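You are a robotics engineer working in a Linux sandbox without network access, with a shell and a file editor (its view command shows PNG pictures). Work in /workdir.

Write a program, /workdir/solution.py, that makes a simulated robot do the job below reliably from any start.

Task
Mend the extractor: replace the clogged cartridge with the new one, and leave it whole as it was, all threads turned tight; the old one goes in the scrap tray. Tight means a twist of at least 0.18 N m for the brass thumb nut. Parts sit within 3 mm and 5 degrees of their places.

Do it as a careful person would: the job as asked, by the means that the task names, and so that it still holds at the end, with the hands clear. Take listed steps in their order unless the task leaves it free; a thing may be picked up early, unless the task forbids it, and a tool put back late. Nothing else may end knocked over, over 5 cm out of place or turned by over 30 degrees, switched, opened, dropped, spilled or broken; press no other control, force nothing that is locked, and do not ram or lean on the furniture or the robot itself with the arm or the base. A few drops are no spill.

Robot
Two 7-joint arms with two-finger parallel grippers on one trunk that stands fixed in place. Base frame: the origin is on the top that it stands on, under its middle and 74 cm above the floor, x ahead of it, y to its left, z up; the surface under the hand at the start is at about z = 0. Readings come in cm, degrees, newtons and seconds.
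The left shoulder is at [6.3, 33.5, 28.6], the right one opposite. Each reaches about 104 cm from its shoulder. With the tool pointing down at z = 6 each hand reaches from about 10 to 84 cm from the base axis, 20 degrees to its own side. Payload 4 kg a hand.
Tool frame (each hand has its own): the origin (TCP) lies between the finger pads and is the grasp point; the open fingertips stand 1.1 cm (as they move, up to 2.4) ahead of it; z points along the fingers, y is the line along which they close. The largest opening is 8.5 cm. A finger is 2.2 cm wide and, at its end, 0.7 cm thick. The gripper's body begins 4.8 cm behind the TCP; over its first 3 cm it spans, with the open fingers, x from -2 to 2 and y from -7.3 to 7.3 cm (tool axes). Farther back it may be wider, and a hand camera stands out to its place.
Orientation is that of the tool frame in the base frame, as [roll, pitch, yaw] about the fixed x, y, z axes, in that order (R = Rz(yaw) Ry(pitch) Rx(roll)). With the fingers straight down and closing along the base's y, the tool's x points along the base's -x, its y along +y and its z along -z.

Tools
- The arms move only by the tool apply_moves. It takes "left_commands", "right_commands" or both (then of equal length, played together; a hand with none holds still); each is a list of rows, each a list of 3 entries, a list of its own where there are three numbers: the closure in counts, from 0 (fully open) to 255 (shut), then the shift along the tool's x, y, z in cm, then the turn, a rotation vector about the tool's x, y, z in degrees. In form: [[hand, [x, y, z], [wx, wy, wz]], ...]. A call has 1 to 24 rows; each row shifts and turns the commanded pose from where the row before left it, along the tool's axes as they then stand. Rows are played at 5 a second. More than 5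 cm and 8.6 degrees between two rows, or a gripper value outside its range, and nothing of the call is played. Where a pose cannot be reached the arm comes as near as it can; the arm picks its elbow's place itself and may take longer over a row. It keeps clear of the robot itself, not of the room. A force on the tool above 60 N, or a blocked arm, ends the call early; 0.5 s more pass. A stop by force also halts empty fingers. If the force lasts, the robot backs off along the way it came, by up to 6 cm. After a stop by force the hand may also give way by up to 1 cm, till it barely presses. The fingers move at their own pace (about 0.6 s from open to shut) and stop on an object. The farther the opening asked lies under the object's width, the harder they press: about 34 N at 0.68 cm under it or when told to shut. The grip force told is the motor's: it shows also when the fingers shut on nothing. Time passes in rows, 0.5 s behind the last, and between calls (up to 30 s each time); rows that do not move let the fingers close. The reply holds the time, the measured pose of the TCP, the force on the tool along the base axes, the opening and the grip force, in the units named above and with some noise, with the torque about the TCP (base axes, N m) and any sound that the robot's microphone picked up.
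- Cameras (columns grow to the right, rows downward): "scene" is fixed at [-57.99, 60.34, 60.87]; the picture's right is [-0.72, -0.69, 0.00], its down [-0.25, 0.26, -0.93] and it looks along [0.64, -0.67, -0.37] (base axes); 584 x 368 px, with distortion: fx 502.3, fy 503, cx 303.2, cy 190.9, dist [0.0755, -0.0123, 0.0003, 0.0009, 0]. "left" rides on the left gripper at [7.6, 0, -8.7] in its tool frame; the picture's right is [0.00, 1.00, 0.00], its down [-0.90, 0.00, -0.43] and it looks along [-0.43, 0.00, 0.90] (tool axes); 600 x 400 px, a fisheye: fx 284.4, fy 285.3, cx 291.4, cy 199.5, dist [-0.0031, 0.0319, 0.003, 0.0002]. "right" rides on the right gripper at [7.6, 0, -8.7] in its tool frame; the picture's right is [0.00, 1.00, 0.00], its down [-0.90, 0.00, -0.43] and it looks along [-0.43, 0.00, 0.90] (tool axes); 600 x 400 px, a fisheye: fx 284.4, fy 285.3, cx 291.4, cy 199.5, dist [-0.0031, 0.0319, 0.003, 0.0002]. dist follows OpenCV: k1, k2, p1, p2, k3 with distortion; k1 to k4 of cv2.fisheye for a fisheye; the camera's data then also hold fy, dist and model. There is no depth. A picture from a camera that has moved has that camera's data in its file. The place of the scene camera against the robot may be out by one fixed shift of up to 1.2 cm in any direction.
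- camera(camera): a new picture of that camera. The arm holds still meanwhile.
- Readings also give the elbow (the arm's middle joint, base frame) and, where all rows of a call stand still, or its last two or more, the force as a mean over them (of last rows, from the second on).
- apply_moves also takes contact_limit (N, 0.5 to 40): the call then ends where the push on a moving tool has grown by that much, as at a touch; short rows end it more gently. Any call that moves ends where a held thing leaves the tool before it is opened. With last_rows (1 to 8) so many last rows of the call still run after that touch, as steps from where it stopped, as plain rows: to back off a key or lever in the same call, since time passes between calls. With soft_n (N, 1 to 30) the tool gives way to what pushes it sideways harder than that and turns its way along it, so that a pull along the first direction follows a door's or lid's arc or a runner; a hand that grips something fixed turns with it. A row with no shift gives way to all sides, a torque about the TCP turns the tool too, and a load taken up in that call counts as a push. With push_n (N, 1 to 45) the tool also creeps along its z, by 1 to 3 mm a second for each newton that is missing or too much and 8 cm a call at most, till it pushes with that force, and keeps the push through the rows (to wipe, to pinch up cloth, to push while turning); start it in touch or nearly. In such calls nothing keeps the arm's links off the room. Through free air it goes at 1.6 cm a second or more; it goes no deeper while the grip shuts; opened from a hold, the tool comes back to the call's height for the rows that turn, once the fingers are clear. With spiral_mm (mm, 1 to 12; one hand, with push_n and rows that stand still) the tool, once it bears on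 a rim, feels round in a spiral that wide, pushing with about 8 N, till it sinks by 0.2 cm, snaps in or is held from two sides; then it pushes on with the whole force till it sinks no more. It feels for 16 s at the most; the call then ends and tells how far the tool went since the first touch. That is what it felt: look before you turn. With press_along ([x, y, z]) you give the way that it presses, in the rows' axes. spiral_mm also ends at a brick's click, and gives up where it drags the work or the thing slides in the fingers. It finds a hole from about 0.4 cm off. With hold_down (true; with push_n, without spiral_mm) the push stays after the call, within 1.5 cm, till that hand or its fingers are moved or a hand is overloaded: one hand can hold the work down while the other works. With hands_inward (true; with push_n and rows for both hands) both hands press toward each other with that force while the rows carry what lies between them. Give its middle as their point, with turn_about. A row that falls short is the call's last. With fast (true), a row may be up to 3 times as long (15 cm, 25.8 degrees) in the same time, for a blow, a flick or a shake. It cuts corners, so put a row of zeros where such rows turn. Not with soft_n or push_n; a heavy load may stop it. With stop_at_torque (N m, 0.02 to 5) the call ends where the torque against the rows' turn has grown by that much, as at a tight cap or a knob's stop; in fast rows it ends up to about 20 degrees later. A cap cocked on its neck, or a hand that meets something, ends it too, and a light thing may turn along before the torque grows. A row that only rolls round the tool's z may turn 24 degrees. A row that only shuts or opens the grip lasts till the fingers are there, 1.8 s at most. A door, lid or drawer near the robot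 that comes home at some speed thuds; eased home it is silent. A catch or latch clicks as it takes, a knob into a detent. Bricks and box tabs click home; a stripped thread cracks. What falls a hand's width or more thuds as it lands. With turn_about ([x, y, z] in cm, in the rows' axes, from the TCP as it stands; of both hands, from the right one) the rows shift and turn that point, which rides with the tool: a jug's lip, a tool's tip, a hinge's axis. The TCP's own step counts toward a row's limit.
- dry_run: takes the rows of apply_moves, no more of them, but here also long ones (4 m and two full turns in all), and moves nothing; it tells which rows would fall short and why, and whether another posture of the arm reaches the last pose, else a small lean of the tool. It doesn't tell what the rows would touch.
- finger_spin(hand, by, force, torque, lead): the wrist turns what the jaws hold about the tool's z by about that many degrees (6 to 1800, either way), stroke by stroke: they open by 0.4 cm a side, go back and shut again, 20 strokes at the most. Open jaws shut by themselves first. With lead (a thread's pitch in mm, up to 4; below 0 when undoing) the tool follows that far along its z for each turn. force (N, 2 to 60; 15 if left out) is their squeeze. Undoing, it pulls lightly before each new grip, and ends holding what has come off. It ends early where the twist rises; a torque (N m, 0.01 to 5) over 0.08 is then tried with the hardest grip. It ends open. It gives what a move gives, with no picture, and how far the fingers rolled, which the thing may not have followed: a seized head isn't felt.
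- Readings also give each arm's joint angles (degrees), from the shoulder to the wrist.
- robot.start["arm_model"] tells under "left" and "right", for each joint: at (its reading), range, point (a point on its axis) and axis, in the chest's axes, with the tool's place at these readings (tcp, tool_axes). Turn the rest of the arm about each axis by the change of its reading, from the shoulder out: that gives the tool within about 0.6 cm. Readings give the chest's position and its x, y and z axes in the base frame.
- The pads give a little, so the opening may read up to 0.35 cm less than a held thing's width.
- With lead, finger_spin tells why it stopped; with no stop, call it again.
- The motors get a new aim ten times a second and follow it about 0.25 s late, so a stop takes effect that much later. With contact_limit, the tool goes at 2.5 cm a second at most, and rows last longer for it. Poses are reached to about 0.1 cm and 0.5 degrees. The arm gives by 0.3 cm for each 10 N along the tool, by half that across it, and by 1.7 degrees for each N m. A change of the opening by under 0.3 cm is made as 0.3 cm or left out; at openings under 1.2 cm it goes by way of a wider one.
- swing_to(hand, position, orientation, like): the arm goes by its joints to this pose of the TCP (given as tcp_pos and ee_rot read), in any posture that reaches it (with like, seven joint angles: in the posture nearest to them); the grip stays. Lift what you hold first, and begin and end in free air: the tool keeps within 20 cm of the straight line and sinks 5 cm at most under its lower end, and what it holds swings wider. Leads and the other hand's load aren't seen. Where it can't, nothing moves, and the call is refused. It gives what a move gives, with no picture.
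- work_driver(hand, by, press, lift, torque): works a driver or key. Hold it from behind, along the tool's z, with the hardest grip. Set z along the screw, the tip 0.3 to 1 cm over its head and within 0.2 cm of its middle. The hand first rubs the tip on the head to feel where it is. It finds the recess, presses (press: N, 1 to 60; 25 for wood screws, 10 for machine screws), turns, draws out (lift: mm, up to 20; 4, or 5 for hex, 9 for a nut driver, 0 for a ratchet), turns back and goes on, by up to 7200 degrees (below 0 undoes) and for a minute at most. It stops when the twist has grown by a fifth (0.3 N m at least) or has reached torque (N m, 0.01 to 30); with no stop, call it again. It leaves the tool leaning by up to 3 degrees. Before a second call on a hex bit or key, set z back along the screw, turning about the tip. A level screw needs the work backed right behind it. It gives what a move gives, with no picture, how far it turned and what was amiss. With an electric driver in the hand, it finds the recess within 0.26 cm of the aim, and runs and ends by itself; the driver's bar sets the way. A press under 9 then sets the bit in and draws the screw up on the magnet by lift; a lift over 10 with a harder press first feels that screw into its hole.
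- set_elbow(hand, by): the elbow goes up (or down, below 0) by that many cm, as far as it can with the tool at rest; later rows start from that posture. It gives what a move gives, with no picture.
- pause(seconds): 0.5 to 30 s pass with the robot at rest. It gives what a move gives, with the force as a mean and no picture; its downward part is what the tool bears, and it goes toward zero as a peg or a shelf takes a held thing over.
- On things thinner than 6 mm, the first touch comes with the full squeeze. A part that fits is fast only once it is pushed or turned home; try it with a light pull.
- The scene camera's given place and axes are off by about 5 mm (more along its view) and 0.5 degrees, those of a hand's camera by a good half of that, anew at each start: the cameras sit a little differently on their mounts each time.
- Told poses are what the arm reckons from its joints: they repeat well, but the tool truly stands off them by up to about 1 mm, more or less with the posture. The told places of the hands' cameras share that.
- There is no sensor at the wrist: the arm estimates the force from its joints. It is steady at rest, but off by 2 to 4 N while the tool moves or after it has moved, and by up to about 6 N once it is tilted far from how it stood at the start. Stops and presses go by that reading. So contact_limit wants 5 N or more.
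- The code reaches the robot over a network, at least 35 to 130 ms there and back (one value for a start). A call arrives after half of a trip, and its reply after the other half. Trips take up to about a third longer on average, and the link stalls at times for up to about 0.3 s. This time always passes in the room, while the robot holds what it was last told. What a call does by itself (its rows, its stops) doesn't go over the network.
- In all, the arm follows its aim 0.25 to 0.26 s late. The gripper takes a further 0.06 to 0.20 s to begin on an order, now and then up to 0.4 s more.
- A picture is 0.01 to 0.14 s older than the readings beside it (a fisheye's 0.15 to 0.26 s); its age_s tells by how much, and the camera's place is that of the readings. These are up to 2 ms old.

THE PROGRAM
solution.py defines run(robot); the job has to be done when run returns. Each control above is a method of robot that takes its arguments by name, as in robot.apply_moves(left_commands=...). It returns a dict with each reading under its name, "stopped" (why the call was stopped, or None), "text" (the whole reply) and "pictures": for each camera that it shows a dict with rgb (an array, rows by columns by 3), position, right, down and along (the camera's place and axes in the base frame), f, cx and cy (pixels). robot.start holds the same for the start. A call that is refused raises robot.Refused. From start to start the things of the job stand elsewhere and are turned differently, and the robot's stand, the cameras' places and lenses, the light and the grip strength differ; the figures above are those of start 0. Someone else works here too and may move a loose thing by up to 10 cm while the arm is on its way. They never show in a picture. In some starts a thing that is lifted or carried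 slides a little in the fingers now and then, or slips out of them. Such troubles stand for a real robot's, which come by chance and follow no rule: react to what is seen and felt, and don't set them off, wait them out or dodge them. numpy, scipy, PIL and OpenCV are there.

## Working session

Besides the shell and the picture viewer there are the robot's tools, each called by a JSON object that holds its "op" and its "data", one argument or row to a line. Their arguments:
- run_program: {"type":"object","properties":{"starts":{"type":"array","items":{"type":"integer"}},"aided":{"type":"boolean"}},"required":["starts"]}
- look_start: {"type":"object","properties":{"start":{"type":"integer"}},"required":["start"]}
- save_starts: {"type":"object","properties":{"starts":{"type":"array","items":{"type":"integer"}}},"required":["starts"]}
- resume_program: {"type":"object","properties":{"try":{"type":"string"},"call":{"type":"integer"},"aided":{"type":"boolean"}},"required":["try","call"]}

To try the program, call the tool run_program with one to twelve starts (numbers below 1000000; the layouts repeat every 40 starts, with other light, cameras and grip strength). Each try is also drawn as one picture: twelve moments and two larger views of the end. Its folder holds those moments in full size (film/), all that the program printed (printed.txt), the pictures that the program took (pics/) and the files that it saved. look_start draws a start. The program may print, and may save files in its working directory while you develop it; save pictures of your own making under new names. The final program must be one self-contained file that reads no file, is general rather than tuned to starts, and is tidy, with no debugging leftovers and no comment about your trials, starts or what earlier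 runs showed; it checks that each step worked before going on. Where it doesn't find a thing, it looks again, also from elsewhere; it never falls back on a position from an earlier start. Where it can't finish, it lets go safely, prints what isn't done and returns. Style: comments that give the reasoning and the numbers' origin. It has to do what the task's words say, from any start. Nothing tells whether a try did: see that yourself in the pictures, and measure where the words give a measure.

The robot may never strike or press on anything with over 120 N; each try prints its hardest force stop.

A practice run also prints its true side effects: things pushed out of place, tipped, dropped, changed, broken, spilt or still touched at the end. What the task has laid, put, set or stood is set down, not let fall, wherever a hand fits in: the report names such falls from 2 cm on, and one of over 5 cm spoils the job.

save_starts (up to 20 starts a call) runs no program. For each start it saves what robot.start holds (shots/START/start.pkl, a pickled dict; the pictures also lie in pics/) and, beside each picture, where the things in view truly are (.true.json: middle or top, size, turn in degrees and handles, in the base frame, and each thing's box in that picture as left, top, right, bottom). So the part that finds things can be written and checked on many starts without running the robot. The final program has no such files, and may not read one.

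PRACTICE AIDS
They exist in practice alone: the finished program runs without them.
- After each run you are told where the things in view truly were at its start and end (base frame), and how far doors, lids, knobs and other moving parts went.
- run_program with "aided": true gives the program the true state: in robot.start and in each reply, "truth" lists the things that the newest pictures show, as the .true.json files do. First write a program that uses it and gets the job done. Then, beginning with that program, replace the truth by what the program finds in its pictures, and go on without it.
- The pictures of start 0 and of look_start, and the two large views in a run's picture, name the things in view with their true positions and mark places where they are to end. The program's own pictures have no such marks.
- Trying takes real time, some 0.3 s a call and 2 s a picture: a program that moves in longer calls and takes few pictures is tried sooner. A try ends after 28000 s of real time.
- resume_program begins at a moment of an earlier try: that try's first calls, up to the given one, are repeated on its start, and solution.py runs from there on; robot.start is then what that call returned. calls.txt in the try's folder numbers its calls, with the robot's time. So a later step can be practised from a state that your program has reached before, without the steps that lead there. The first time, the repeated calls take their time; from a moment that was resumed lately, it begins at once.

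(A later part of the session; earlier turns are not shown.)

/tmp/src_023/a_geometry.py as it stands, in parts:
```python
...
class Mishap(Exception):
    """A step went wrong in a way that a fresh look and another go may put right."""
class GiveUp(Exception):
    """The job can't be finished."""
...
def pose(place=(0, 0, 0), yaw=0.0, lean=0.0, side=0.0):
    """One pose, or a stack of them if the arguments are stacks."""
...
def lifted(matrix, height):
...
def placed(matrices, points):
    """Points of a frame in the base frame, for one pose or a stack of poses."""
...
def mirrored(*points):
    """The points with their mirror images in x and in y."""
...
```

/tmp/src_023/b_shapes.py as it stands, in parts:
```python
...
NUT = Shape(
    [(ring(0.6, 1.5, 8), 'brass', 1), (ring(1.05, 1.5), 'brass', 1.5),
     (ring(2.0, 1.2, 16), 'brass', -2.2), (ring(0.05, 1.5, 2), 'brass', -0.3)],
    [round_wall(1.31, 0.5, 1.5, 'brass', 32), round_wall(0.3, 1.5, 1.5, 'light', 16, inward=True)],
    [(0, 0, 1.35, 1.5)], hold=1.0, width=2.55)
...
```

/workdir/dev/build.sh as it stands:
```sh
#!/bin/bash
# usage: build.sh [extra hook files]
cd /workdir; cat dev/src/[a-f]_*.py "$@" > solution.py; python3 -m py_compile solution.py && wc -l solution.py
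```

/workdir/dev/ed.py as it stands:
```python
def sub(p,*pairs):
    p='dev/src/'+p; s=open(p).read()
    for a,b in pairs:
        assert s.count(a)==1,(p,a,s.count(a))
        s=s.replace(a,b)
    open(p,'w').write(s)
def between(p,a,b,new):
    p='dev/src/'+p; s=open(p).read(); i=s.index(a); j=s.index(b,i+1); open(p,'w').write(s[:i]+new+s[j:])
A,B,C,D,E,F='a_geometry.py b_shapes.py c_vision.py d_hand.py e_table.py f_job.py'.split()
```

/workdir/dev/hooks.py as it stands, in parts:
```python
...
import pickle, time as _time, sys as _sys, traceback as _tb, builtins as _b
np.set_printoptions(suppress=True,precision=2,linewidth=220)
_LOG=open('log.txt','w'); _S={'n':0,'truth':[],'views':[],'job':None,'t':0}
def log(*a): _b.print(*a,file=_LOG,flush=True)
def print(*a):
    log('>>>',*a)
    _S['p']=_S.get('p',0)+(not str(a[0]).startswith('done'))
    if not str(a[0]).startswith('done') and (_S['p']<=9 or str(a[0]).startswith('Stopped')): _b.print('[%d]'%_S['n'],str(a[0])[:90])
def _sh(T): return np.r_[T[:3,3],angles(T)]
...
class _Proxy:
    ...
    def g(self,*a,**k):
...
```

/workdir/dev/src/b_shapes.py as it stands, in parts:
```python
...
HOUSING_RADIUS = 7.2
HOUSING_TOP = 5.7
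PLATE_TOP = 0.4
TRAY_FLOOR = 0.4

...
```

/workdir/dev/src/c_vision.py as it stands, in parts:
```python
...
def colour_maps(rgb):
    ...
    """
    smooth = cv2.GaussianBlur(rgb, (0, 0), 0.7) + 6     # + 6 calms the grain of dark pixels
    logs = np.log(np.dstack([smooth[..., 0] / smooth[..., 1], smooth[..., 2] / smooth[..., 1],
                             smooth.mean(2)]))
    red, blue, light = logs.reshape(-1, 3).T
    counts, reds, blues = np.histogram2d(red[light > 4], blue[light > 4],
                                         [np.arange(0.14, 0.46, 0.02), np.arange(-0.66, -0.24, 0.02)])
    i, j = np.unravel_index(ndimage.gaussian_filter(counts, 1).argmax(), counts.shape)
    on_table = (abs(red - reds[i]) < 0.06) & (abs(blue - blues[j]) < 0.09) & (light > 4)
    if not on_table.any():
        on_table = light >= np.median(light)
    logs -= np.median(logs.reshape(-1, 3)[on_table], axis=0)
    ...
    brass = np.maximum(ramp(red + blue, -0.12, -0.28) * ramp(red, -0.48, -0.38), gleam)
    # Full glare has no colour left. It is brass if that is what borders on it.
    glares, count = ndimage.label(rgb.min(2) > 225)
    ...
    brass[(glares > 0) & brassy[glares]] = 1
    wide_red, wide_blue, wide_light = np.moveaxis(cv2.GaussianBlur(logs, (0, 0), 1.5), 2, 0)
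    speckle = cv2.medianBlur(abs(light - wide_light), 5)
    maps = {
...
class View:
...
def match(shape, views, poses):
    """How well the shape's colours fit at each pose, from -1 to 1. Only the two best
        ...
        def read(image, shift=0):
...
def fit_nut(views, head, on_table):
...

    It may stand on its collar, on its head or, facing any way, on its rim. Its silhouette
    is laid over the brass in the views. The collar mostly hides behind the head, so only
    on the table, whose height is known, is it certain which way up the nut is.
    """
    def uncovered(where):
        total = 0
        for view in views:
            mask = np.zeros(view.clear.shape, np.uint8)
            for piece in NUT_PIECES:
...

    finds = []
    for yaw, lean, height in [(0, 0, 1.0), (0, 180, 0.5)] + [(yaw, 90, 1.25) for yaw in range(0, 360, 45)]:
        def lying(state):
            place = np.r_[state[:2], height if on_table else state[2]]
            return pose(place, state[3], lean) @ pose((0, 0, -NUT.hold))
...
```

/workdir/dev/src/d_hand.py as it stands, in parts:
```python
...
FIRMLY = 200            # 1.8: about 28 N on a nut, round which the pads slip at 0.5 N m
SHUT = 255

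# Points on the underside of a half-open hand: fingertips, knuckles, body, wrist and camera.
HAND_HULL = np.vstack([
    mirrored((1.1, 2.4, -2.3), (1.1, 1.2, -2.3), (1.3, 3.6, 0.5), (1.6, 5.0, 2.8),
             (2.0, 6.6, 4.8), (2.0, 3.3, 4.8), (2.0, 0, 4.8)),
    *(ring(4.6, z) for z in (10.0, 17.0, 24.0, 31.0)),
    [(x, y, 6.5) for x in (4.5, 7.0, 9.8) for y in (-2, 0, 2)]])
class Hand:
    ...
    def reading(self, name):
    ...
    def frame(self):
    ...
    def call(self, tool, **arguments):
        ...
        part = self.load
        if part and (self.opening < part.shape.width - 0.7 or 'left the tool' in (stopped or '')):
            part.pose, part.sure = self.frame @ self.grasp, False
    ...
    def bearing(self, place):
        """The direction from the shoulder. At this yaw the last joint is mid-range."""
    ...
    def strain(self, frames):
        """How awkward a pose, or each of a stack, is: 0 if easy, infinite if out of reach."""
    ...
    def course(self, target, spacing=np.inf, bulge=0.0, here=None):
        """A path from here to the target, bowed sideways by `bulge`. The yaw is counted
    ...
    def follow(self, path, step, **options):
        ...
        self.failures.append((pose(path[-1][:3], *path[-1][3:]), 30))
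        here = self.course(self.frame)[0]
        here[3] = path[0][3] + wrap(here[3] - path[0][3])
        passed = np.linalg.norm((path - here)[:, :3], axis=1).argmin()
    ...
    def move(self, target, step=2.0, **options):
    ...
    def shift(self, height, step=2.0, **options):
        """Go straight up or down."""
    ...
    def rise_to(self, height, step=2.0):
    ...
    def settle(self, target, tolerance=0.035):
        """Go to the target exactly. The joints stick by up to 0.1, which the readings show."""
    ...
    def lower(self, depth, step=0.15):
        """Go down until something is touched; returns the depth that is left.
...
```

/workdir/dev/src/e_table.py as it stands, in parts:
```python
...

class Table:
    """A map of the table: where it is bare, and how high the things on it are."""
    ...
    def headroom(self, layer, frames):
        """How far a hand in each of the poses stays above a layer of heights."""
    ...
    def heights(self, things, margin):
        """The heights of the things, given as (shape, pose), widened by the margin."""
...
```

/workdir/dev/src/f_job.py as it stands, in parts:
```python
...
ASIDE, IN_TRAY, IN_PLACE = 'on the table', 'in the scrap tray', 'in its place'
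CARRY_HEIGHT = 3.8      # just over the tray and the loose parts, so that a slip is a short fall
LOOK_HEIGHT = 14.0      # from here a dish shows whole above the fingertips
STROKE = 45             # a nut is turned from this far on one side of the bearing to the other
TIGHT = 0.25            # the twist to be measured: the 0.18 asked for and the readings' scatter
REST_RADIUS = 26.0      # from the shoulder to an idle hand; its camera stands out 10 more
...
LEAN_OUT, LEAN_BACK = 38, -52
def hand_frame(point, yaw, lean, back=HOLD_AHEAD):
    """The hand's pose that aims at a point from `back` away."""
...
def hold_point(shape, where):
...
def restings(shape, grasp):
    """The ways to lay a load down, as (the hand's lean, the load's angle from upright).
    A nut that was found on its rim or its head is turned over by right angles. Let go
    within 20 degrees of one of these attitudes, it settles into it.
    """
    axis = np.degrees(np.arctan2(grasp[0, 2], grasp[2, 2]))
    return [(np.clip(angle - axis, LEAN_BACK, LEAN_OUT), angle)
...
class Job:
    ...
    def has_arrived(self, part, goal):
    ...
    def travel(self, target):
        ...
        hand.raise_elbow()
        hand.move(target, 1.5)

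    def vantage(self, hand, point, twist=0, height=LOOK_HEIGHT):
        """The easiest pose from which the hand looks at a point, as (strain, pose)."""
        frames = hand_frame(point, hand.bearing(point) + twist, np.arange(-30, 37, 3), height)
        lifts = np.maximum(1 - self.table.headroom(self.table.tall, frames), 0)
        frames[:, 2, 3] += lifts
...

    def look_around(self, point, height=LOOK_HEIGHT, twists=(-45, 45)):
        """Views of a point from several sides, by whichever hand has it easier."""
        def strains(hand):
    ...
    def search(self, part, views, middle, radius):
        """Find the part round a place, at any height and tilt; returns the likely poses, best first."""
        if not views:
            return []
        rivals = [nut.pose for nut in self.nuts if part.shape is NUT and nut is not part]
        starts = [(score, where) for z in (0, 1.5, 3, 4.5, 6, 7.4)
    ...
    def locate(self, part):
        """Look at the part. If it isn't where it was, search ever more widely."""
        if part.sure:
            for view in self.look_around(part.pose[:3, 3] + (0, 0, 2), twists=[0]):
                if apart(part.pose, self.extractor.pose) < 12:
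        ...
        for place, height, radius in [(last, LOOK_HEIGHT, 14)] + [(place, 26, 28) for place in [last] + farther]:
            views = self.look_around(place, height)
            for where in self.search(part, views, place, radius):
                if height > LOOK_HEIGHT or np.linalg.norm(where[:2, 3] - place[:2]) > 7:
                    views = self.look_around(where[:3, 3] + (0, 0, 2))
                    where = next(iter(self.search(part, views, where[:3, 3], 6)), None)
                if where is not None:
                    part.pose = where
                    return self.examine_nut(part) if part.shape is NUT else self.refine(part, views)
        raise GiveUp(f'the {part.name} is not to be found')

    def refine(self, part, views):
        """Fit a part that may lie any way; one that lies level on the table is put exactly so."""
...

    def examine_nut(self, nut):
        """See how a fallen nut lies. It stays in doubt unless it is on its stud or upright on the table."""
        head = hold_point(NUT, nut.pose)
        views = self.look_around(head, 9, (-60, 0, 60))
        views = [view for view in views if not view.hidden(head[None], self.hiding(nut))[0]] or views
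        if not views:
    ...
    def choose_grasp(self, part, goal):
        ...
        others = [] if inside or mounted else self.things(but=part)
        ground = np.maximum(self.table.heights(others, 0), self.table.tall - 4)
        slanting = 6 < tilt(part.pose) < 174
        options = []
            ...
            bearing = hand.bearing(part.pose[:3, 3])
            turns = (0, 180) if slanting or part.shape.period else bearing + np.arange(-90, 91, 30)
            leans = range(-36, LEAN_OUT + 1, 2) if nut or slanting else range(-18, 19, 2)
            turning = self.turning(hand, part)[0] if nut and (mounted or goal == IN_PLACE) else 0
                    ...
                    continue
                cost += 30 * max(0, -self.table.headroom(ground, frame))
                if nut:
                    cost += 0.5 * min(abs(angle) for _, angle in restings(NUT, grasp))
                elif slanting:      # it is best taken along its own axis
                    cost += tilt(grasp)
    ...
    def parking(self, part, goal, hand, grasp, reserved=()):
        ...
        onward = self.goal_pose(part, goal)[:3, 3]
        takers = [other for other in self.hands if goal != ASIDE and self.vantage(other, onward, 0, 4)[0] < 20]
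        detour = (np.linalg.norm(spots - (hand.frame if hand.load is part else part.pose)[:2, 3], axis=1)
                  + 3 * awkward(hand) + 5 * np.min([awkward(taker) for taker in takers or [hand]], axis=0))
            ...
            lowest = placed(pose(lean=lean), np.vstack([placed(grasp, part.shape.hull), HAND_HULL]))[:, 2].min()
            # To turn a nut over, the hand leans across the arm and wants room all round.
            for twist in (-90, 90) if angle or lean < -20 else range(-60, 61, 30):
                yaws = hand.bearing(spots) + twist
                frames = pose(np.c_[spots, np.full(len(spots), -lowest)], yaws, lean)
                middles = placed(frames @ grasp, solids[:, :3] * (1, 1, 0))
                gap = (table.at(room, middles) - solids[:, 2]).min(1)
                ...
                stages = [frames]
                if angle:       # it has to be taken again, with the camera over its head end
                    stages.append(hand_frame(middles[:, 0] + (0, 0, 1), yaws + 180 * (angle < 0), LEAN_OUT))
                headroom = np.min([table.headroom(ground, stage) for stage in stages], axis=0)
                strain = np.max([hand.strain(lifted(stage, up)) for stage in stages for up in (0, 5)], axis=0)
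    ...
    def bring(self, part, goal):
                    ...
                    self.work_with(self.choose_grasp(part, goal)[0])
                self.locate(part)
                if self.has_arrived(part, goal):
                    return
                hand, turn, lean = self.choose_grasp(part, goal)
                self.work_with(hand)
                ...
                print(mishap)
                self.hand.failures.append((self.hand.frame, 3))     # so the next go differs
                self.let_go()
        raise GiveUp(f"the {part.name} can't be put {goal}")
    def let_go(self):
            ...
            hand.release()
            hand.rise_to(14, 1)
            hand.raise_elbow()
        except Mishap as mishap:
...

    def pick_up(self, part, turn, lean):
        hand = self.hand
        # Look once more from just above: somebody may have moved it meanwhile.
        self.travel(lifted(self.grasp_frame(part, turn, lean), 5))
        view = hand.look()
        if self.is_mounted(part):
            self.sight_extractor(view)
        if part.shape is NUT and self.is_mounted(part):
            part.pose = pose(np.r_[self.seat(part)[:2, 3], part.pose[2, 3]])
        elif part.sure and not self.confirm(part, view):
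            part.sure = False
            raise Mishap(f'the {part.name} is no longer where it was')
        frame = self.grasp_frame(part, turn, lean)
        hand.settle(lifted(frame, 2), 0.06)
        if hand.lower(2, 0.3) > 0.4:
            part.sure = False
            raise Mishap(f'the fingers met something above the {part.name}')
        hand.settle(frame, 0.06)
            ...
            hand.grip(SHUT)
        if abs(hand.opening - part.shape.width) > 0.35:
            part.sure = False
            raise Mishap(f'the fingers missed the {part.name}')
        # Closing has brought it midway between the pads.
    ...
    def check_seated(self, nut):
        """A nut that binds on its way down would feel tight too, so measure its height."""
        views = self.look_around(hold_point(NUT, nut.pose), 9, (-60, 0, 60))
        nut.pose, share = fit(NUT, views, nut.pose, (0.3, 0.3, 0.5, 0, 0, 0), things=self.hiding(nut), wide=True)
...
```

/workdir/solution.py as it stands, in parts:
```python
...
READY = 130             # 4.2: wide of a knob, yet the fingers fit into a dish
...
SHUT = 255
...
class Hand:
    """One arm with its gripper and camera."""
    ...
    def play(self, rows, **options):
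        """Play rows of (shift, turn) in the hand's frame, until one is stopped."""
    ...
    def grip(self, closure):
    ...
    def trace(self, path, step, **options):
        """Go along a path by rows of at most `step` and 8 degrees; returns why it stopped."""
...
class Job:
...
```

View /tmp/o.png

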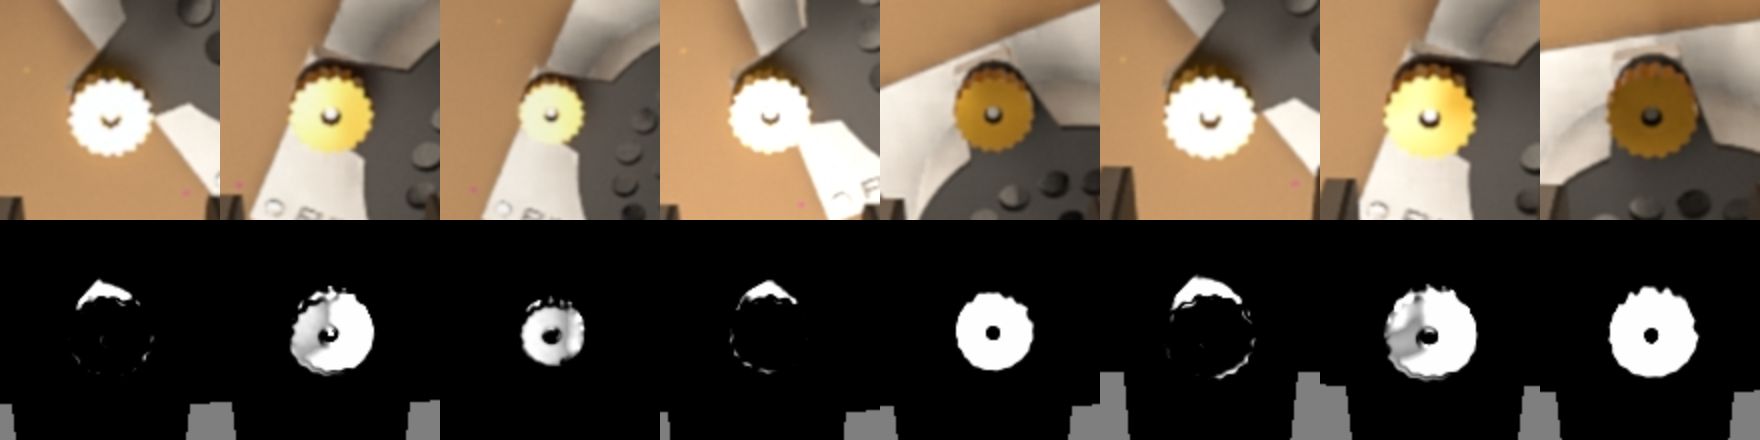

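```bash
cd /workdir && for r in runs/024_start8 runs/024_start15 runs/024_start33 runs/023_start3 runs/023_start0; do grep -E "climb NUT search|examine_nut|= locate .* nut" $r/log.txt | awk '/climb/{if($NF>m)m=$NF} /examine/{e=1} /= locate/{if(e){match($0,/t[0-9]+ ERR/); printf "%s(%s) ", m, substr($0,RSTART,RLENGTH-4)}; m=0;e=0} END{print ""}'; done
python3 - <<'E'
exec(open('dev/ed.py').read())
between(C,"    # Full glare has no colour left.","    wide_red,","    brass[rgb.min(2) > 225] = 0.5       # in full glare there is no telling\n")
sub(C,("""    It may stand on its collar, on its head or, facing any way, on its rim. Its silhouette
    is laid over the brass in the views. The collar mostly hides behind the head, so only
    on the table, whose height is known, is it certain which way up the nut is.
""","""    It may stand on its collar or its head or, facing any way, lie on its rim or on the
    edges of both collar and head. Its silhouette is laid over the brass in the views. The
    collar mostly hides behind the head, so only on the table, whose height is known, is
    it certain which way up the nut is.
"""),
("""        total = 0
        for view in views:
            mask""","""        # Far away it would cover nothing at all, so it is kept near the given point.
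        total = 1000 * max(np.linalg.norm(placed(where, np.array([[0, 0, NUT.hold]])) - head) - 1.5, 0)
        for view in views:
            mask"""),
("""    for yaw, lean, height in [(0, 0, 1.0), (0, 180, 0.5)] + [(yaw, 90, 1.25) for yaw in range(0, 360, 45)]:
""","""    for yaw, lean, height in [(0, 0, 1.0), (0, 180, 0.5)] + [
            (yaw, lean, 1.25) for yaw in range(0, 360, 45) for lean in (41, 90)]:
"""))
sub(D,("""    mirrored((1.1, 2.4, -2.3), (1.1, 1.2, -2.3), (1.3, 3.6, 0.5), (1.6, 5.0, 2.8),
             (2.0, 6.6, 4.8), (2.0, 3.3, 4.8), (2.0, 0, 4.8)),
""","""    mirrored((1.1, 1.2, -2.3), (1.1, 2.8, -2.3), (1.1, 2.9, -0.8), (1.2, 3.1, 0.7),
             (1.4, 3.9, 1.8), (1.6, 2.6, 2.8), (1.6, 5.0, 2.8), (1.8, 5.8, 3.8),
             (2.0, 6.6, 4.8), (2.0, 4.4, 4.8), (2.0, 2.2, 4.8), (2.0, 0, 4.8)),
"""),
("if part and (self.opening < part.shape.width - 0.7 or 'left the tool' in (stopped or '')):",
 "if part and (self.opening < THINNEST or 'left the tool' in (stopped or '')):"),
("SHUT = 255\n","SHUT = 255\nTHINNEST = 1.0          # nothing that is held opens the fingers less: a nut is 1.5 high\n"),
("""        here = self.course(self.frame)[0]
        here[3] = path""","""        # Rows count from the commanded pose, which runs ahead of a hand that bears on something.
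        bears = not stopped and np.linalg.norm(self.reading('ft_force')) > 12
        here = self.course(self.frame, here=self.aim if bears else None)[0]
        here[3] = path"""))
sub(E,('''class Table:''','''def distance_from(things, points):
    """Roughly how far each point is from the nearest of the things; below 0 inside one."""
    distance = np.full(points.shape[:-1], np.inf)
    for shape, where in things:
        local = placed(np.linalg.inv(where), points)
        for x, y, radius, top in shape.solids:
            beside = np.hypot(local[..., 0] - x, local[..., 1] - y) - radius
            distance = np.minimum(distance, np.maximum(beside, local[..., 2] - top))
    return distance


class Table:'''))
sub(F,('''    within 20 degrees of one of these attitudes, it settles into it.
    """
''','''    within 20 degrees of one of these attitudes, it settles into it. One that had to be
    taken by its faces or askew can only be moved to a better place.
    """
    if shape is NUT and abs(grasp[1, 2]) > 0.2:
        return [(0, 90)]
'''),
("""        hand.move(target, 1.5)

""","""        if hand.move(target, 0.5, contact_limit=15):
            hand.failures.append((target, 30))
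            raise Mishap(f'the {hand.name} hand met something on its way down')

"""),
("lifts = np.maximum(1 - self.table.headroom(self.table.tall, frames), 0)",
 "lifts = np.maximum(1 - self.table.headroom(np.maximum(self.table.tall, EXTRACTOR_TOP), frames), 0)"),
("def look_around(self, point, height=LOOK_HEIGHT, twists=(-45, 45)):","def look_around(self, point, height, twists=(-60, 0, 60)):"),
('''"""Views of a point from several sides, by whichever hand has it easier."""''',
 '''"""Views of a point by whichever hand has it easier. Of three sides, one may be
        hidden or in glare and the other two still tell the depth."""'''),
("self.look_around(part.pose[:3, 3] + (0, 0, 2), twists=[0])","self.look_around(part.pose[:3, 3] + (0, 0, 2), LOOK_HEIGHT, [0])"),
("""            views = self.look_around(place, height)
            for where in self.search(part, views, place, radius):
                if height > LOOK_HEIGHT or np.linalg.norm(where[:2, 3] - place[:2]) > 7:
                    views = self.look_around(where[:3, 3] + (0, 0, 2))
                    where = next(iter(self.search(part, views, where[:3, 3], 6)), None)
                if where is not None:
                    part.pose = where
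                    return self.examine_nut(part) if part.shape is NUT else self.refine(part, views)
""","""            for rough in self.search(part, self.look_around(place, height), place, radius):
                middle = hold_point(part.shape, rough)
                views = self.look_around(middle, CLOSE_HEIGHT if part.shape is NUT else LOOK_HEIGHT)
                for part.pose in self.search(part, views, middle, 6):
                    return self.examine_nut(part, views) if part.shape is NUT else self.refine(part, views)
"""),
("""    def examine_nut(self, nut):""","""    def examine_nut(self, nut, views):"""),
("""        views = self.look_around(head, 9, (-60, 0, 60))
        views = [view""","""        views = [view"""),
("""        if not views:
            raise GiveUp(f'the {nut.name} is out of reach')
        on_table""","""        on_table"""),
("self.look_around(hold_point(NUT, nut.pose), 9, (-60, 0, 60))","self.look_around(hold_point(NUT, nut.pose), CLOSE_HEIGHT)"),
("LOOK_HEIGHT = 14.0      # from here a dish shows whole above the fingertips\n",
 "LOOK_HEIGHT = 14.0      # from here a dish shows whole above the fingertips\nCLOSE_HEIGHT = 10.0     # for a look at a nut\n"),
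("""        ground = np.maximum(self.table.heights(others, 0), self.table.tall - 4)
""",""),
("""            turns = (0, 180) if slanting or part.shape.period else bearing + np.arange(-90, 91, 30)
""","""            if slanting or part.shape.period:
                turns = range(0, 360, 30 if nut else 180)
            else:
                turns = bearing + np.arange(-120, 121, 30) if nut else bearing + np.arange(-90, 91, 30)
"""),
("""                cost += 30 * max(0, -self.table.headroom(ground, frame))
                if nut:
                    cost += 0.5 * min(abs(angle) for _, angle in restings(NUT, grasp))
""","""                cost += 60 * max(0, 0.3 - distance_from(others, placed(frame, HAND_HULL)).min())
                cost += 30 * max(0, -4 - self.table.headroom(self.table.tall, frame))
                if nut:     # square grips are best, then those by its faces
                    askew = np.arcsin(abs(grasp[1, 2]))
                    cost += 0.5 * min(abs(angle) for _, angle in restings(NUT, grasp))
                    cost += 5 * askew + 15 * np.sin(2 * askew)
"""),
("takers = [other for other in self.hands if goal != ASIDE and self.vantage(other, onward, 0, 4)[0] < 20]",
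 """takers = [other for other in self.hands if goal != ASIDE
                  and other.strain(hand_frame(onward, other.bearing(onward), np.arange(-18, 19, 3), 4)).min() < 20]"""),
("""            # To turn a nut over, the hand leans across the arm and wants room all round.
            for twist in (-90, 90) if angle or lean < -20 else range(-60, 61, 30):
                yaws = hand.bearing(spots) + twist
                frames = pose(np.c_[spots, np.full(len(spots), -lowest)], yaws, lean)
""","""            for twist in range(-90, 91, 30):
                frames = pose(np.c_[spots, np.full(len(spots), -lowest)], hand.bearing(spots) + twist, lean)
"""),
("""                if angle:       # it has to be taken again, with the camera over its head end
                    stages.append(hand_frame(middles[:, 0] + (0, 0, 1), yaws + 180 * (angle < 0), LEAN_OUT))
""","""                if angle:       # to stand it up, it has to be taken again from its head end
                    yaws = np.degrees(np.arctan2(*(frames @ grasp)[:, 1::-1, 2].T))
                    stages.append(hand_frame(middles[:, 0] * (1, 1, 0) + (0, 0, 1.4), yaws, LEAN_OUT))
"""),
("""                self.hand.failures.append((self.hand.frame, 3))     # so the next go differs
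""",""),
("""                self.locate(part)
                if self.has_arrived(part, goal):
                    return
                hand, turn""","""                if not part.tight:
                    self.locate(part)
                if self.has_arrived(part, goal):
                    return
                hand, turn"""),
("            hand.rise_to(14, 1)\n","            hand.shift(max(LOOK_HEIGHT - hand.frame[2, 3], 3), 1)\n"),
("""    def pick_up(self, part, turn, lean):
        hand = self.hand
""","""    def pick_up(self, part, turn, lean):
        hand = self.hand

        def failure(text):      # the part has to be sought again, and taken in another way
            part.sure = False
            hand.failures.append((hand.frame, 10))
            return Mishap(text)

"""),
("""            part.sure = False
            raise Mishap(f'the {part.name} is no longer where it was')""","""            raise failure(f'the {part.name} is no longer where it was')"""),
("""        hand.settle(lifted(frame, 2), 0.06)
        if hand.lower(2, 0.3) > 0.4:
            part.sure = False
            raise Mishap(f'the fingers met something above the {part.name}')""","""        hand.settle(lifted(frame, 5), 0.06)
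        if hand.lower(5, 0.3) > 0.4:
            raise failure(f'the fingers met something above the {part.name}')"""),
("""        if abs(hand.opening - part.shape.width) > 0.35:
            part.sure = False
            raise Mishap(f'the fingers missed the {part.name}')""","""        if hand.opening < THINNEST or part.sure and abs(hand.opening - part.shape.width) > 0.35:
            raise failure(f'the fingers missed the {part.name}')"""),
("""            part.sure = False
            raise Mishap(f'the {part.name} is stuck')""","""            raise failure(f'the {part.name} is stuck')"""))
sub(B,("HOUSING_TOP = 5.7\n","HOUSING_TOP = 5.7\nEXTRACTOR_TOP = 8.0     # the grille's knob\n"))
E
bash dev/build.sh dev/hooks.py
```

```text
0.94(t41) 0.78(t90) 0.73(t90) 0.77(t90) 0.73(t90) 0.75(t90) 0.77(t90) 0.75(t90) 0.73(t90) 0.76(t90) 0.77(t90) 0.74(t90) 0.76(t90) 0.76(t90) 0.73(t90) 0.74(t90) 0.73(t90) 0.73(t90) 0.77(t90) 0.73(t90) 
1.00(t0) 0.76(t90) 1.00(t0) 0.93(t0) 
0.95(t0) 0.60(t0) 
0.80(t90) 0.80(t90) 0.80(t90) 0.78(t90) 0.80(t90) 0.79(t90) 

1709 solution.py
```

```bash
cd /workdir && cat dev/build.sh && cat > dev/drops.py <<'E'


# ---- dev drop tests
_D={'rng':None,'left':{}}
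_follow=Hand.follow
def _f(self,path,step,**o):
    if _D['rng'] is None: _D['rng']=np.random.default_rng(int(abs(sum(self.robot.start['left_tcp_pos']))*1000)+DROP_SEED)
    rng=_D['rng']; part=self.load
    if part is not None and _sys._getframe(1).f_code.co_name=='travel' and np.linalg.norm(path[-1,:2]-path[0,:2])>3 and part.sure:
        key=(part.name,_S['job'].goal_now)
        n=_D['left'].setdefault(key,DROP_NUT if part.shape is NUT else DROP_DISH)
        if n>0:
            _D['left'][key]-=1
            u=rng.uniform(0.05,0.95)*(len(path)-1); k=int(u); cut=np.vstack([path[:k+1],path[k]+(u-k)*(path[k+1]-path[k])])
            self.trace(cut,step); log('# DROP',part.name,_sh(self.frame@self.grasp))
            self.load=None; self.grip(READY); self.play(np.zeros((3,6))); self.load=part; self.grip(SHUT)
            log('# DROP: still held?'); raise Mishap('dev drop held')
    return _follow(self,path,step,**o)
Hand.follow=_f
_bring=Job.bring
def _bb(self,part,goal): self.goal_now=goal; return _bring(self,part,goal)
Job.bring=_bb
DROP_NUT,DROP_DISH,DROP_SEED=2,1,0
E
python3 - <<'E'
s=open('/workdir/dev/hooks.py').read()
s=s.replace("np.set_printoptions","import warnings; warnings.filterwarnings('ignore',message='Gimbal')\nnp.set_printoptions",1)
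s=s.replace("(_S['p']<=9 or","(_S['p']<=_S.get('max',7) or")
open('/workdir/dev/hooks.py','w').write(s)
open('/workdir/dev/drops.py','a').write("_S['max']=0\n")
E
bash dev/build.sh dev/hooks.py dev/drops.py; tail -3 solution.py; python3 -c "import solution"; rm -f log.txt
```

```text
#!/bin/bash
# usage: build.sh [extra hook files]
cd /workdir; cat dev/src/[a-f]_*.py "$@" > solution.py; python3 -m py_compile solution.py && wc -l solution.py
1734 solution.py
Job.bring=_bb
DROP_NUT,DROP_DISH,DROP_SEED=2,1,0
_S['max']=0
```

{"op": "run_program", "data": {
  "starts": [8,6,13,19,24,30,37,39],
  "aided": true
}}

```text
start 8: the program ran to its end; ended at 1189 s after 858 calls; force stops 0; side effects: none; picture: runs/025_start8/film.png
truly, at the start (base frame, cm): new cartridge middle [21.2, 20.7, 1.5], turned 33.0 degrees; blue prefilter middle [30.0, -25.0, 4.5], turned -90.0 degrees; black grille middle [30.0, -25.0, 6.9], turned -90.0 degrees; brass thumb nut middle [30.0, -15.8, 7.0], turned -90.0 degrees; brass thumb nut middle [30.0, -34.2, 7.0], turned -90.0 degrees; scrap tray top [20.2, -55.7, 0.4], turned -122.0 degrees; leaflet middle [50.8, -17.2, 13.3], turned -89.0 degrees; red paint jar middle [50.0, 11.0, 5.1], turned -74.0 degrees; scrap tray middle [20.2, -55.7, 1.5], turned -122.0 degrees; blue paint jar middle [68.0, -56.0, 5.1], turned -106.0 degrees; orange paint jar middle [68.0, 8.0, 5.1], turned -110.0 degrees
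truly, at the end (base frame, cm): new cartridge middle [21.2, 20.7, 1.5], turned 33.0 degrees; blue prefilter middle [30.0, -25.0, 4.5], turned -90.0 degrees; black grille middle [30.0, -25.0, 6.9], turned -90.0 degrees; brass thumb nut middle [30.0, -15.8, 7.0], turned -90.0 degrees; brass thumb nut middle [26.2, -32.5, 1.2], turned -11.0 degrees; scrap tray top [20.2, -55.7, 0.4], turned -122.0 degrees; purple paint jar middle [40.0, 36.0, 5.1], turned -100.0 degrees; blue paint jar middle [24.0, 37.0, 5.1], turned -102.0 degrees; leaflet middle [50.8, -17.2, 13.3], turned -89.0 degrees; red paint jar middle [50.0, 11.0, 5.1], turned -74.0 degrees; scrap tray middle [20.2, -55.7, 1.5], turned -122.0 degrees
solution.py:1294: RuntimeWarning: invalid value encountered in arcsin
  askew = np.arcsin(abs(grasp[1, 2]))
[854] Stopped: the first nut can't be put on the table. Not done: put the first nut on the table
cpu 85

start 6: the program ran to its end; ended at 3462 s after 2519 calls; force stops 0; side effects: none; picture: runs/025_start6/film.png
truly, at the start (base frame, cm): new cartridge middle [23.6, 41.5, 1.5], turned -88.0 degrees; blue prefilter middle [35.0, 20.0, 4.5], turned -90.0 degrees; black grille middle [35.0, 20.0, 6.9], turned -90.0 degrees; brass thumb nut middle [35.0, 29.2, 7.0], turned -90.0 degrees; brass thumb nut middle [35.0, 10.8, 7.0], turned -90.0 degrees; scrap tray top [18.6, -14.8, 0.4], turned -63.0 degrees; red paint jar middle [55.0, 56.0, 5.1], turned -74.0 degrees; orange paint jar middle [73.0, 53.0, 5.1], turned -110.0 degrees; leaflet middle [59.8, 23.6, 13.3], turned -77.0 degrees; purple paint jar middle [45.0, 81.0, 5.1], turned -100.0 degrees; scrap tray middle [18.6, -14.8, 1.5], turned -63.0 degrees; dried pour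 middle [68.0, 75.0, 0.9], turned -95.0 degrees; blue paint jar middle [29.0, 82.0, 5.1], turned -102.0 degrees
truly, at the end (base frame, cm): blue prefilter middle [35.0, 20.0, 4.5], turned -136.0 degrees; black grille middle [35.1, 20.0, 6.9], turned -90.0 degrees; brass thumb nut middle [38.7, 58.4, 0.8], turned 61.0 degrees; brass thumb nut middle [15.6, 4.0, 1.0], turned 134.0 degrees; clogged cartridge middle [18.7, -14.8, 1.9], turned 166.0 degrees; scrap tray top [18.6, -14.8, 0.4], turned -63.0 degrees; yellow paint jar middle [28.0, -42.0, 5.1], turned -85.0 degrees; green paint jar middle [43.0, -40.0, 5.1], turned -79.0 degrees; scrap tray middle [18.6, -14.8, 1.5], turned -63.0 degrees; red paint jar middle [55.0, 56.0, 5.1], turned -74.0 degrees
solution.py:1294: RuntimeWarning: invalid value encountered in arcsin
  askew = np.arcsin(abs(grasp[1, 2]))
[2515] Stopped: the first nut can't be put in its place. Not done: put the first nut in its place
cpu 273

start 13: the program ran to its end; ended at 1567 s after 1137 calls; force stops 0; side effects: none; picture: runs/025_start13/film.png
truly, at the start (base frame, cm): new cartridge middle [26.1, 8.9, 1.5], turned 115.0 degrees; blue prefilter middle [35.0, -30.0, 4.5], turned -90.0 degrees; black grille middle [35.0, -30.0, 6.9], turned -90.0 degrees; brass thumb nut middle [35.0, -20.8, 7.0], turned -90.0 degrees; brass thumb nut middle [35.0, -39.2, 7.0], turned -90.0 degrees; scrap tray top [30.9, -56.9, 0.4], turned -51.0 degrees; red paint jar middle [55.0, 6.0, 5.1], turned -74.0 degrees; scrap tray middle [30.9, -56.9, 1.5], turned -51.0 degrees; leaflet middle [65.6, -29.8, 13.3], turned -85.0 degrees; orange paint jar middle [73.0, 3.0, 5.1], turned -110.0 degrees; blue paint jar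 middle [73.0, -61.0, 5.1], turned -106.0 degrees
truly, at the end (base frame, cm): new cartridge middle [26.1, 8.9, 1.5], turned 115.0 degrees; blue prefilter middle [35.0, -30.0, 4.5], turned -90.0 degrees; black grille middle [35.0, -30.0, 6.9], turned -90.0 degrees; brass thumb nut middle [35.0, -20.8, 7.0], turned -90.0 degrees; brass thumb nut middle [47.1, -58.5, 0.8], turned -161.0 degrees; scrap tray top [30.9, -56.9, 0.4], turned -51.0 degrees; blue paint jar middle [29.0, 32.0, 5.1], turned -102.0 degrees; purple paint jar middle [45.0, 31.0, 5.1], turned -100.0 degrees; scrap tray middle [30.9, -56.9, 1.5], turned -51.0 degrees; leaflet middle [65.6, -29.8, 13.3], turned -85.0 degrees
[1133] Stopped: the first nut can't be put on the table. Not done: put the first nut on the table
cpu 130

start 19: the program ran to its end; ended at 4064 s after 2867 calls; force stops 0; side effects: none; picture: runs/025_start19/film.png
truly, at the start (base frame, cm): new cartridge middle [24.0, 49.9, 1.5], turned -116.0 degrees; blue prefilter middle [25.0, 20.0, 4.5], turned -90.0 degrees; black grille middle [25.0, 20.0, 6.9], turned -90.0 degrees; brass thumb nut middle [25.0, 29.2, 7.0], turned -90.0 degrees; brass thumb nut middle [25.0, 10.8, 7.0], turned -90.0 degrees; scrap tray top [17.4, -8.5, 0.4], turned -72.0 degrees; red paint jar middle [45.0, 56.0, 5.1], turned -74.0 degrees; leaflet middle [49.1, 21.0, 13.3], turned -98.0 degrees; orange paint jar middle [63.0, 53.0, 5.1], turned -110.0 degrees; purple paint jar middle [35.0, 81.0, 5.1], turned -100.0 degrees; scrap tray middle [17.4, -8.5, 1.5], turned -72.0 degrees; blue paint jar middle [63.0, -11.0, 5.1], turned -106.0 degrees; dried pour middle [58.0, 75.0, 0.9], turned -95.0 degrees; blue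 paint jar middle [19.0, 82.0, 5.1], turned -102.0 degrees
truly, at the end (base frame, cm): blue prefilter middle [25.1, 20.1, 4.5], turned -123.0 degrees; black grille middle [24.9, 20.0, 6.9], turned -90.0 degrees; brass thumb nut middle [31.2, -19.6, 0.8], turned -104.0 degrees; brass thumb nut middle [31.1, -26.1, 1.0], turned -11.0 degrees; clogged cartridge middle [16.6, -9.7, 1.9], turned -34.0 degrees; scrap tray top [17.4, -8.5, 0.4], turned -72.0 degrees; green paint jar middle [33.0, -40.0, 5.1], turned -79.0 degrees; leaflet middle [49.1, 21.0, 13.3], turned -98.0 degrees; yellow paint jar middle [18.0, -42.0, 5.1], turned -85.0 degrees; red paint jar middle [45.0, 56.0, 5.1], turned -74.0 degrees; dried pour middle [54.0, -32.0, 0.9], turned -93.0 degrees; scrap tray middle [17.4, -8.5, 1.5], turned -72.0 degrees
solution.py:1294: RuntimeWarning: invalid value encountered in arcsin
  askew = np.arcsin(abs(grasp[1, 2]))
[2863] Stopped: the first nut can't be put in its place. Not done: put the first nut in its place
cpu 295

start 24: the program ran to its end; ended at 988 s after 682 calls; force stops 0; side effects: none; picture: runs/025_start24/film.png
truly, at the start (base frame, cm): new cartridge middle [21.5, 2.4, 1.5], turned 141.0 degrees; blue prefilter middle [35.0, -30.0, 4.5], turned -90.0 degrees; black grille middle [35.0, -30.0, 6.9], turned -90.0 degrees; brass thumb nut middle [35.0, -20.8, 7.0], turned -90.0 degrees; brass thumb nut middle [35.0, -39.2, 7.0], turned -90.0 degrees; scrap tray top [22.3, -64.2, 0.4], turned -57.0 degrees; red paint jar middle [55.0, 6.0, 5.1], turned -74.0 degrees; orange paint jar middle [73.0, 3.0, 5.1], turned -110.0 degrees; leaflet middle [60.9, -29.1, 13.3], turned -82.0 degrees; scrap tray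 middle [22.3, -64.2, 1.5], turned -57.0 degrees; dried pour middle [68.0, 25.0, 0.9], turned -95.0 degrees; purple paint jar middle [45.0, 31.0, 5.1], turned -100.0 degrees; blue paint jar middle [73.0, -61.0, 5.1], turned -106.0 degrees
truly, at the end (base frame, cm): new cartridge middle [21.5, 2.4, 1.5], turned 141.0 degrees; blue prefilter middle [35.0, -30.0, 4.5], turned -90.0 degrees; black grille middle [35.0, -30.0, 6.9], turned -90.0 degrees; brass thumb nut middle [35.0, -20.8, 7.0], turned -90.0 degrees; brass thumb nut middle [7.9, -83.8, 0.8], turned 159.0 degrees; scrap tray top [22.3, -64.2, 0.4], turned -57.0 degrees; yellow paint jar middle [28.0, -92.0, 5.1], turned -85.0 degrees; scrap tray middle [22.3, -64.2, 1.5], turned -57.0 degrees; blue paint jar middle [29.0, 32.0, 5.1], turned -102.0 degrees; purple paint jar middle [45.0, 31.0, 5.1], turned -100.0 degrees; green paint jar middle [43.0, -90.0, 5.1], turned -79.0 degrees
[677] Stopped: the first nut can't be put on the table. Not done: put the first nut on the table
cpu 69

start 30: the program ran to its end; ended at 1563 s after 1122 calls; force stops 0; side effects: none; picture: runs/025_start30/film.png
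truly, at the start (base frame, cm): new cartridge middle [17.0, -12.5, 1.5], turned -66.0 degrees; blue prefilter middle [35.0, -30.0, 4.5], turned -90.0 degrees; black grille middle [35.0, -30.0, 6.9], turned -90.0 degrees; brass thumb nut middle [35.0, -20.8, 7.0], turned -90.0 degrees; brass thumb nut middle [35.0, -39.2, 7.0], turned -90.0 degrees; scrap tray top [29.0, -56.7, 0.4], turned -114.0 degrees; red paint jar middle [55.0, 6.0, 5.1], turned -74.0 degrees; scrap tray middle [29.0, -56.7, 1.5], turned -114.0 degrees; leaflet middle [57.5, -30.2, 13.3], turned -82.0 degrees; orange paint jar middle [73.0, 3.0, 5.1], turned -110.0 degrees; blue paint jar middle [73.0, -61.0, 5.1], turned -106.0 degrees
truly, at the end (base frame, cm): new cartridge middle [17.0, -12.5, 1.5], turned -66.0 degrees; blue prefilter middle [35.0, -30.0, 4.5], turned -90.0 degrees; black grille middle [35.0, -30.0, 6.9], turned -90.0 degrees; brass thumb nut middle [35.0, -20.8, 7.0], turned -90.0 degrees; brass thumb nut middle [37.4, -45.2, 0.8], turned 16.0 degrees; scrap tray top [29.0, -56.7, 0.4], turned -114.0 degrees; blue paint jar middle [29.0, 32.0, 5.1], turned -102.0 degrees; purple paint jar middle [45.0, 31.0, 5.1], turned -100.0 degrees; leaflet middle [57.5, -30.2, 13.3], turned -82.0 degrees; scrap tray middle [29.0, -56.7, 1.5], turned -114.0 degrees
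[1118] Stopped: the first nut can't be put on the table. Not done: put the first nut on the table
cpu 126

start 37: the program ran to its end; ended at 1549 s after 1114 calls; force stops 0; side effects: none; picture: runs/025_start37/film.png
truly, at the start (base frame, cm): new cartridge middle [38.0, 43.1, 1.5], turned 16.0 degrees; blue prefilter middle [35.0, 20.0, 4.5], turned -90.0 degrees; black grille middle [35.0, 20.0, 6.9], turned -90.0 degrees; brass thumb nut middle [35.0, 29.2, 7.0], turned -90.0 degrees; brass thumb nut middle [35.0, 10.8, 7.0], turned -90.0 degrees; scrap tray top [17.2, -14.3, 0.4], turned -72.0 degrees; red paint jar middle [55.0, 56.0, 5.1], turned -74.0 degrees; purple paint jar middle [45.0, 81.0, 5.1], turned -100.0 degrees; blue paint jar middle [29.0, 82.0, 5.1], turned -102.0 degrees; orange paint jar middle [73.0, 53.0, 5.1], turned -110.0 degrees; leaflet middle [65.2, 20.4, 13.3], turned -86.0 degrees; scrap tray middle [17.2, -14.3, 1.5], turned -72.0 degrees
truly, at the end (base frame, cm): new cartridge middle [38.0, 43.1, 1.5], turned 16.0 degrees; black grille middle [35.0, 20.0, 6.9], turned -90.0 degrees; brass thumb nut middle [35.0, 29.2, 7.0], turned -90.0 degrees; brass thumb nut middle [51.2, -10.0, 1.0], turned 107.0 degrees; scrap tray top [17.2, -14.3, 0.4], turned -72.0 degrees; yellow paint jar middle [28.0, -42.0, 5.1], turned -85.0 degrees; green paint jar middle [43.0, -40.0, 5.1], turned -79.0 degrees; leaflet middle [65.2, 20.4, 13.3], turned -86.0 degrees; red paint jar middle [55.0, 56.0, 5.1], turned -74.0 degrees
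[1110] Stopped: the first nut can't be put on the table. Not done: put the first nut on the table
cpu 131

start 39: the program ran to its end; ended at 3631 s after 2480 calls; force stops 1, the hardest at 60 N; side effects: none; picture: runs/025_start39/film.png
truly, at the start (base frame, cm): new cartridge middle [19.4, -8.3, 1.5], turned -56.0 degrees; blue prefilter middle [30.0, -25.0, 4.5], turned -90.0 degrees; black grille middle [30.0, -25.0, 6.9], turned -90.0 degrees; brass thumb nut middle [30.0, -15.8, 7.0], turned -90.0 degrees; brass thumb nut middle [30.0, -34.2, 7.0], turned -90.0 degrees; scrap tray top [16.2, -63.0, 0.4], turned -103.0 degrees; red paint jar middle [50.0, 11.0, 5.1], turned -74.0 degrees; blue paint jar middle [68.0, -56.0, 5.1], turned -106.0 degrees; leaflet middle [55.4, -22.6, 13.3], turned -81.0 degrees; orange paint jar middle [68.0, 8.0, 5.1], turned -110.0 degrees; dried pour middle [59.0, -77.0, 0.9], turned -93.0 degrees; green paint jar middle [38.0, -85.0, 5.1], turned -79.0 degrees
truly, at the end (base frame, cm): blue prefilter middle [30.1, -25.1, 4.5], turned 113.0 degrees; black grille middle [30.0, -25.0, 6.9], turned -90.0 degrees; brass thumb nut middle [15.6, 7.3, 1.0], turned -4.0 degrees; brass thumb nut middle [30.0, -34.2, 6.9], turned -84.0 degrees; clogged cartridge middle [16.6, -61.7, 1.9], turned -179.0 degrees; scrap tray top [16.2, -63.0, 0.4], turned -103.0 degrees; purple paint jar middle [40.0, 36.0, 5.1], turned -100.0 degrees; blue paint jar middle [24.0, 37.0, 5.1], turned -102.0 degrees; leaflet middle [55.4, -22.6, 13.3], turned -81.0 degrees; red paint jar middle [50.0, 11.0, 5.1], turned -74.0 degrees; scrap tray middle [16.2, -63.0, 1.5], turned -103.0 degrees
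[2476] Stopped: the second nut can't be put in its place. Not done: put the second nut in its pla
cpu 247
```

```bash
cd /workdir && cat > dev/att.py <<'E'
import sys,re,numpy as np
from scipy.spatial.transform import Rotation
for run in sys.argv[2:]:
    print('==',run); out=[]; cur=''; n=0; last='';  prev=''
    for l in open(run+'/log.txt'):
        m=re.match(r'\s+(\d+) ',l)
        if m: n=int(m.group(1))
        if l.startswith('   = locate'):
            v=np.array(re.search(r'\[(.*?)\]',l).group(1).split(),float); t=np.degrees(np.arccos(Rotation.from_euler('ZYX',v[3:],degrees=True).as_matrix()[2,2]))
            tr=re.search(r'TRUE \[(.*?)\] y(\S+) t(\d+) ERR \[(.*?)\]',l); name=l.split('locate ')[1].split(' [')[0]
            out.append(cur); cur='%d %s t%.0f'%(n,name[:6],t)
            if tr: cur+='/%s @%s e%.1f'%(tr.group(3),tr.group(1).replace(' ',''),np.linalg.norm(np.array(tr.group(4).split(),float)))
        elif l.startswith('   = grasp'): g=l.split('grasp ')[1].strip()
        elif l.startswith('# pick_up'): cur+=' pick '+g[0]+re.sub(r'\s+',',',g[g.index('[')+1:-1].strip())
        elif l.startswith('# DROP'): cur+=' DROP'
        elif l.startswith('# put_aside'): cur+=' aside'
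        elif l.startswith('# insert'): cur+=' insert'
        elif l.startswith('>>>') and 'searching' not in l and 'slipped' not in l: cur+=' !'+l[4:44].strip().replace('the ','')
        elif l.startswith('>>>') and 'slipped' in l and 'DROP' not in cur: cur+=' !slip'
    out.append(cur); a,b=(sys.argv[1].split(':')+[''])[:2]
    print('\n'.join(out[int(a) if a else None:int(b) if b else None]))
E
python3 dev/att.py 2:9 runs/025_start{8,13,24,30,37}
```

```text
== runs/025_start8
196 first  t41/0 @26.2,-32.5,1.2 e0.6 pick l0,6 !fingers met something above firs
250 first  t41/0 @26.2,-32.5,1.2 e0.4 pick l0,-4 !fingers met something above firs
283 first  t41/0 @26.2,-32.5,1.2 e0.6 pick l180,6 !fingers met something above firs
318 first  t41/0 @26.2,-32.5,1.2 e0.4 pick l0,-6 !fingers met something above firs
352 first  t41/0 @26.2,-32.5,1.2 e0.4 pick l180,4 !fingers met something above firs
386 first  t41/0 @26.2,-32.5,1.2 e0.4 pick l270,-2 !fingers met something above firs
419 first  t41/0 @26.2,-32.5,1.2 e0.3 pick l0,-6 !fingers met something above firs
== runs/025_start13
195 first  t41/0 @41.6,-49.6,0.8 e0.3 pick r0,0 aside
251 first  t41/0 @47.0,-58.6,0.8 e0.3 pick r0,0 aside
302 first  t41/0 @46.9,-60.1,0.8 e0.3 pick r0,0 aside
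353 first  t41/41 @48.5,-60.9,1.0 e0.1 pick r180,0 aside
399 first  t41/0 @47.1,-59.9,0.8 e0.3 pick r0,0 aside
452 first  t41/41 @48.5,-61.0,1.0 e0.1 pick r180,0 aside
500 first  t41/0 @47.0,-59.8,0.8 e0.3 pick r0,0 aside
== runs/025_start24
200 first  t41/0 @33.8,-43.0,0.8 e0.3 pick r0,4 !fingers met something above firs
238 first  t41/0 @33.8,-43.0,0.8 e0.3 pick r0,38 !fingers met something above firs
271 first  t41/0 @33.8,-43.0,0.8 e0.3 pick r300,0 aside !slip
314 first  t41/0 @10.6,-82.1,0.8 e0.3 pick r0,0 aside
367 first  t41/41 @9.8,-83.0,1.0 e0.1 pick r180,0 aside
413 first  t41/0 @9.4,-82.3,0.8 e0.3 pick r0,0 aside
464 first  t41/41 @8.2,-82.9,1.0 e0.2 pick r180,0 aside
== runs/025_start30
193 first  t41/0 @37.5,-44.9,0.8 e0.3 pick r0,0 aside
245 first  t41/41 @40.1,-46.2,1.0 e0.2 pick r180,0 aside
293 first  t41/0 @37.3,-45.2,0.8 e0.3 pick r0,0 aside
344 first  t41/41 @40.1,-46.2,1.0 e0.2 pick r180,0 aside
390 first  t41/0 @37.3,-45.1,0.8 e0.3 pick r0,0 aside
444 first  t41/0 @40.3,-45.6,0.8 e0.3 pick r0,0 aside
498 first  t41/41 @40.1,-46.3,1.0 e0.2 pick r180,0 aside
== runs/025_start37
200 first  t41/0 @41.4,2.5,0.8 e0.3 pick l0,0 aside
252 first  t41/41 @49.5,-8.4,1.0 e0.1 pick l180,0 aside
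300 first  t41/0 @50.8,-9.2,0.8 e0.3 pick l0,0 aside
351 first  t41/41 @51.2,-9.9,1.0 e0.1 pick l180,0 aside
398 first  t41/0 @50.6,-9.4,0.8 e0.3 pick l0,0 aside
449 first  t41/41 @51.4,-9.6,1.0 e0.1 pick l180,0 aside
495 first  t41/0 @50.8,-9.3,0.8 e0.3 pick l0,0 aside
```

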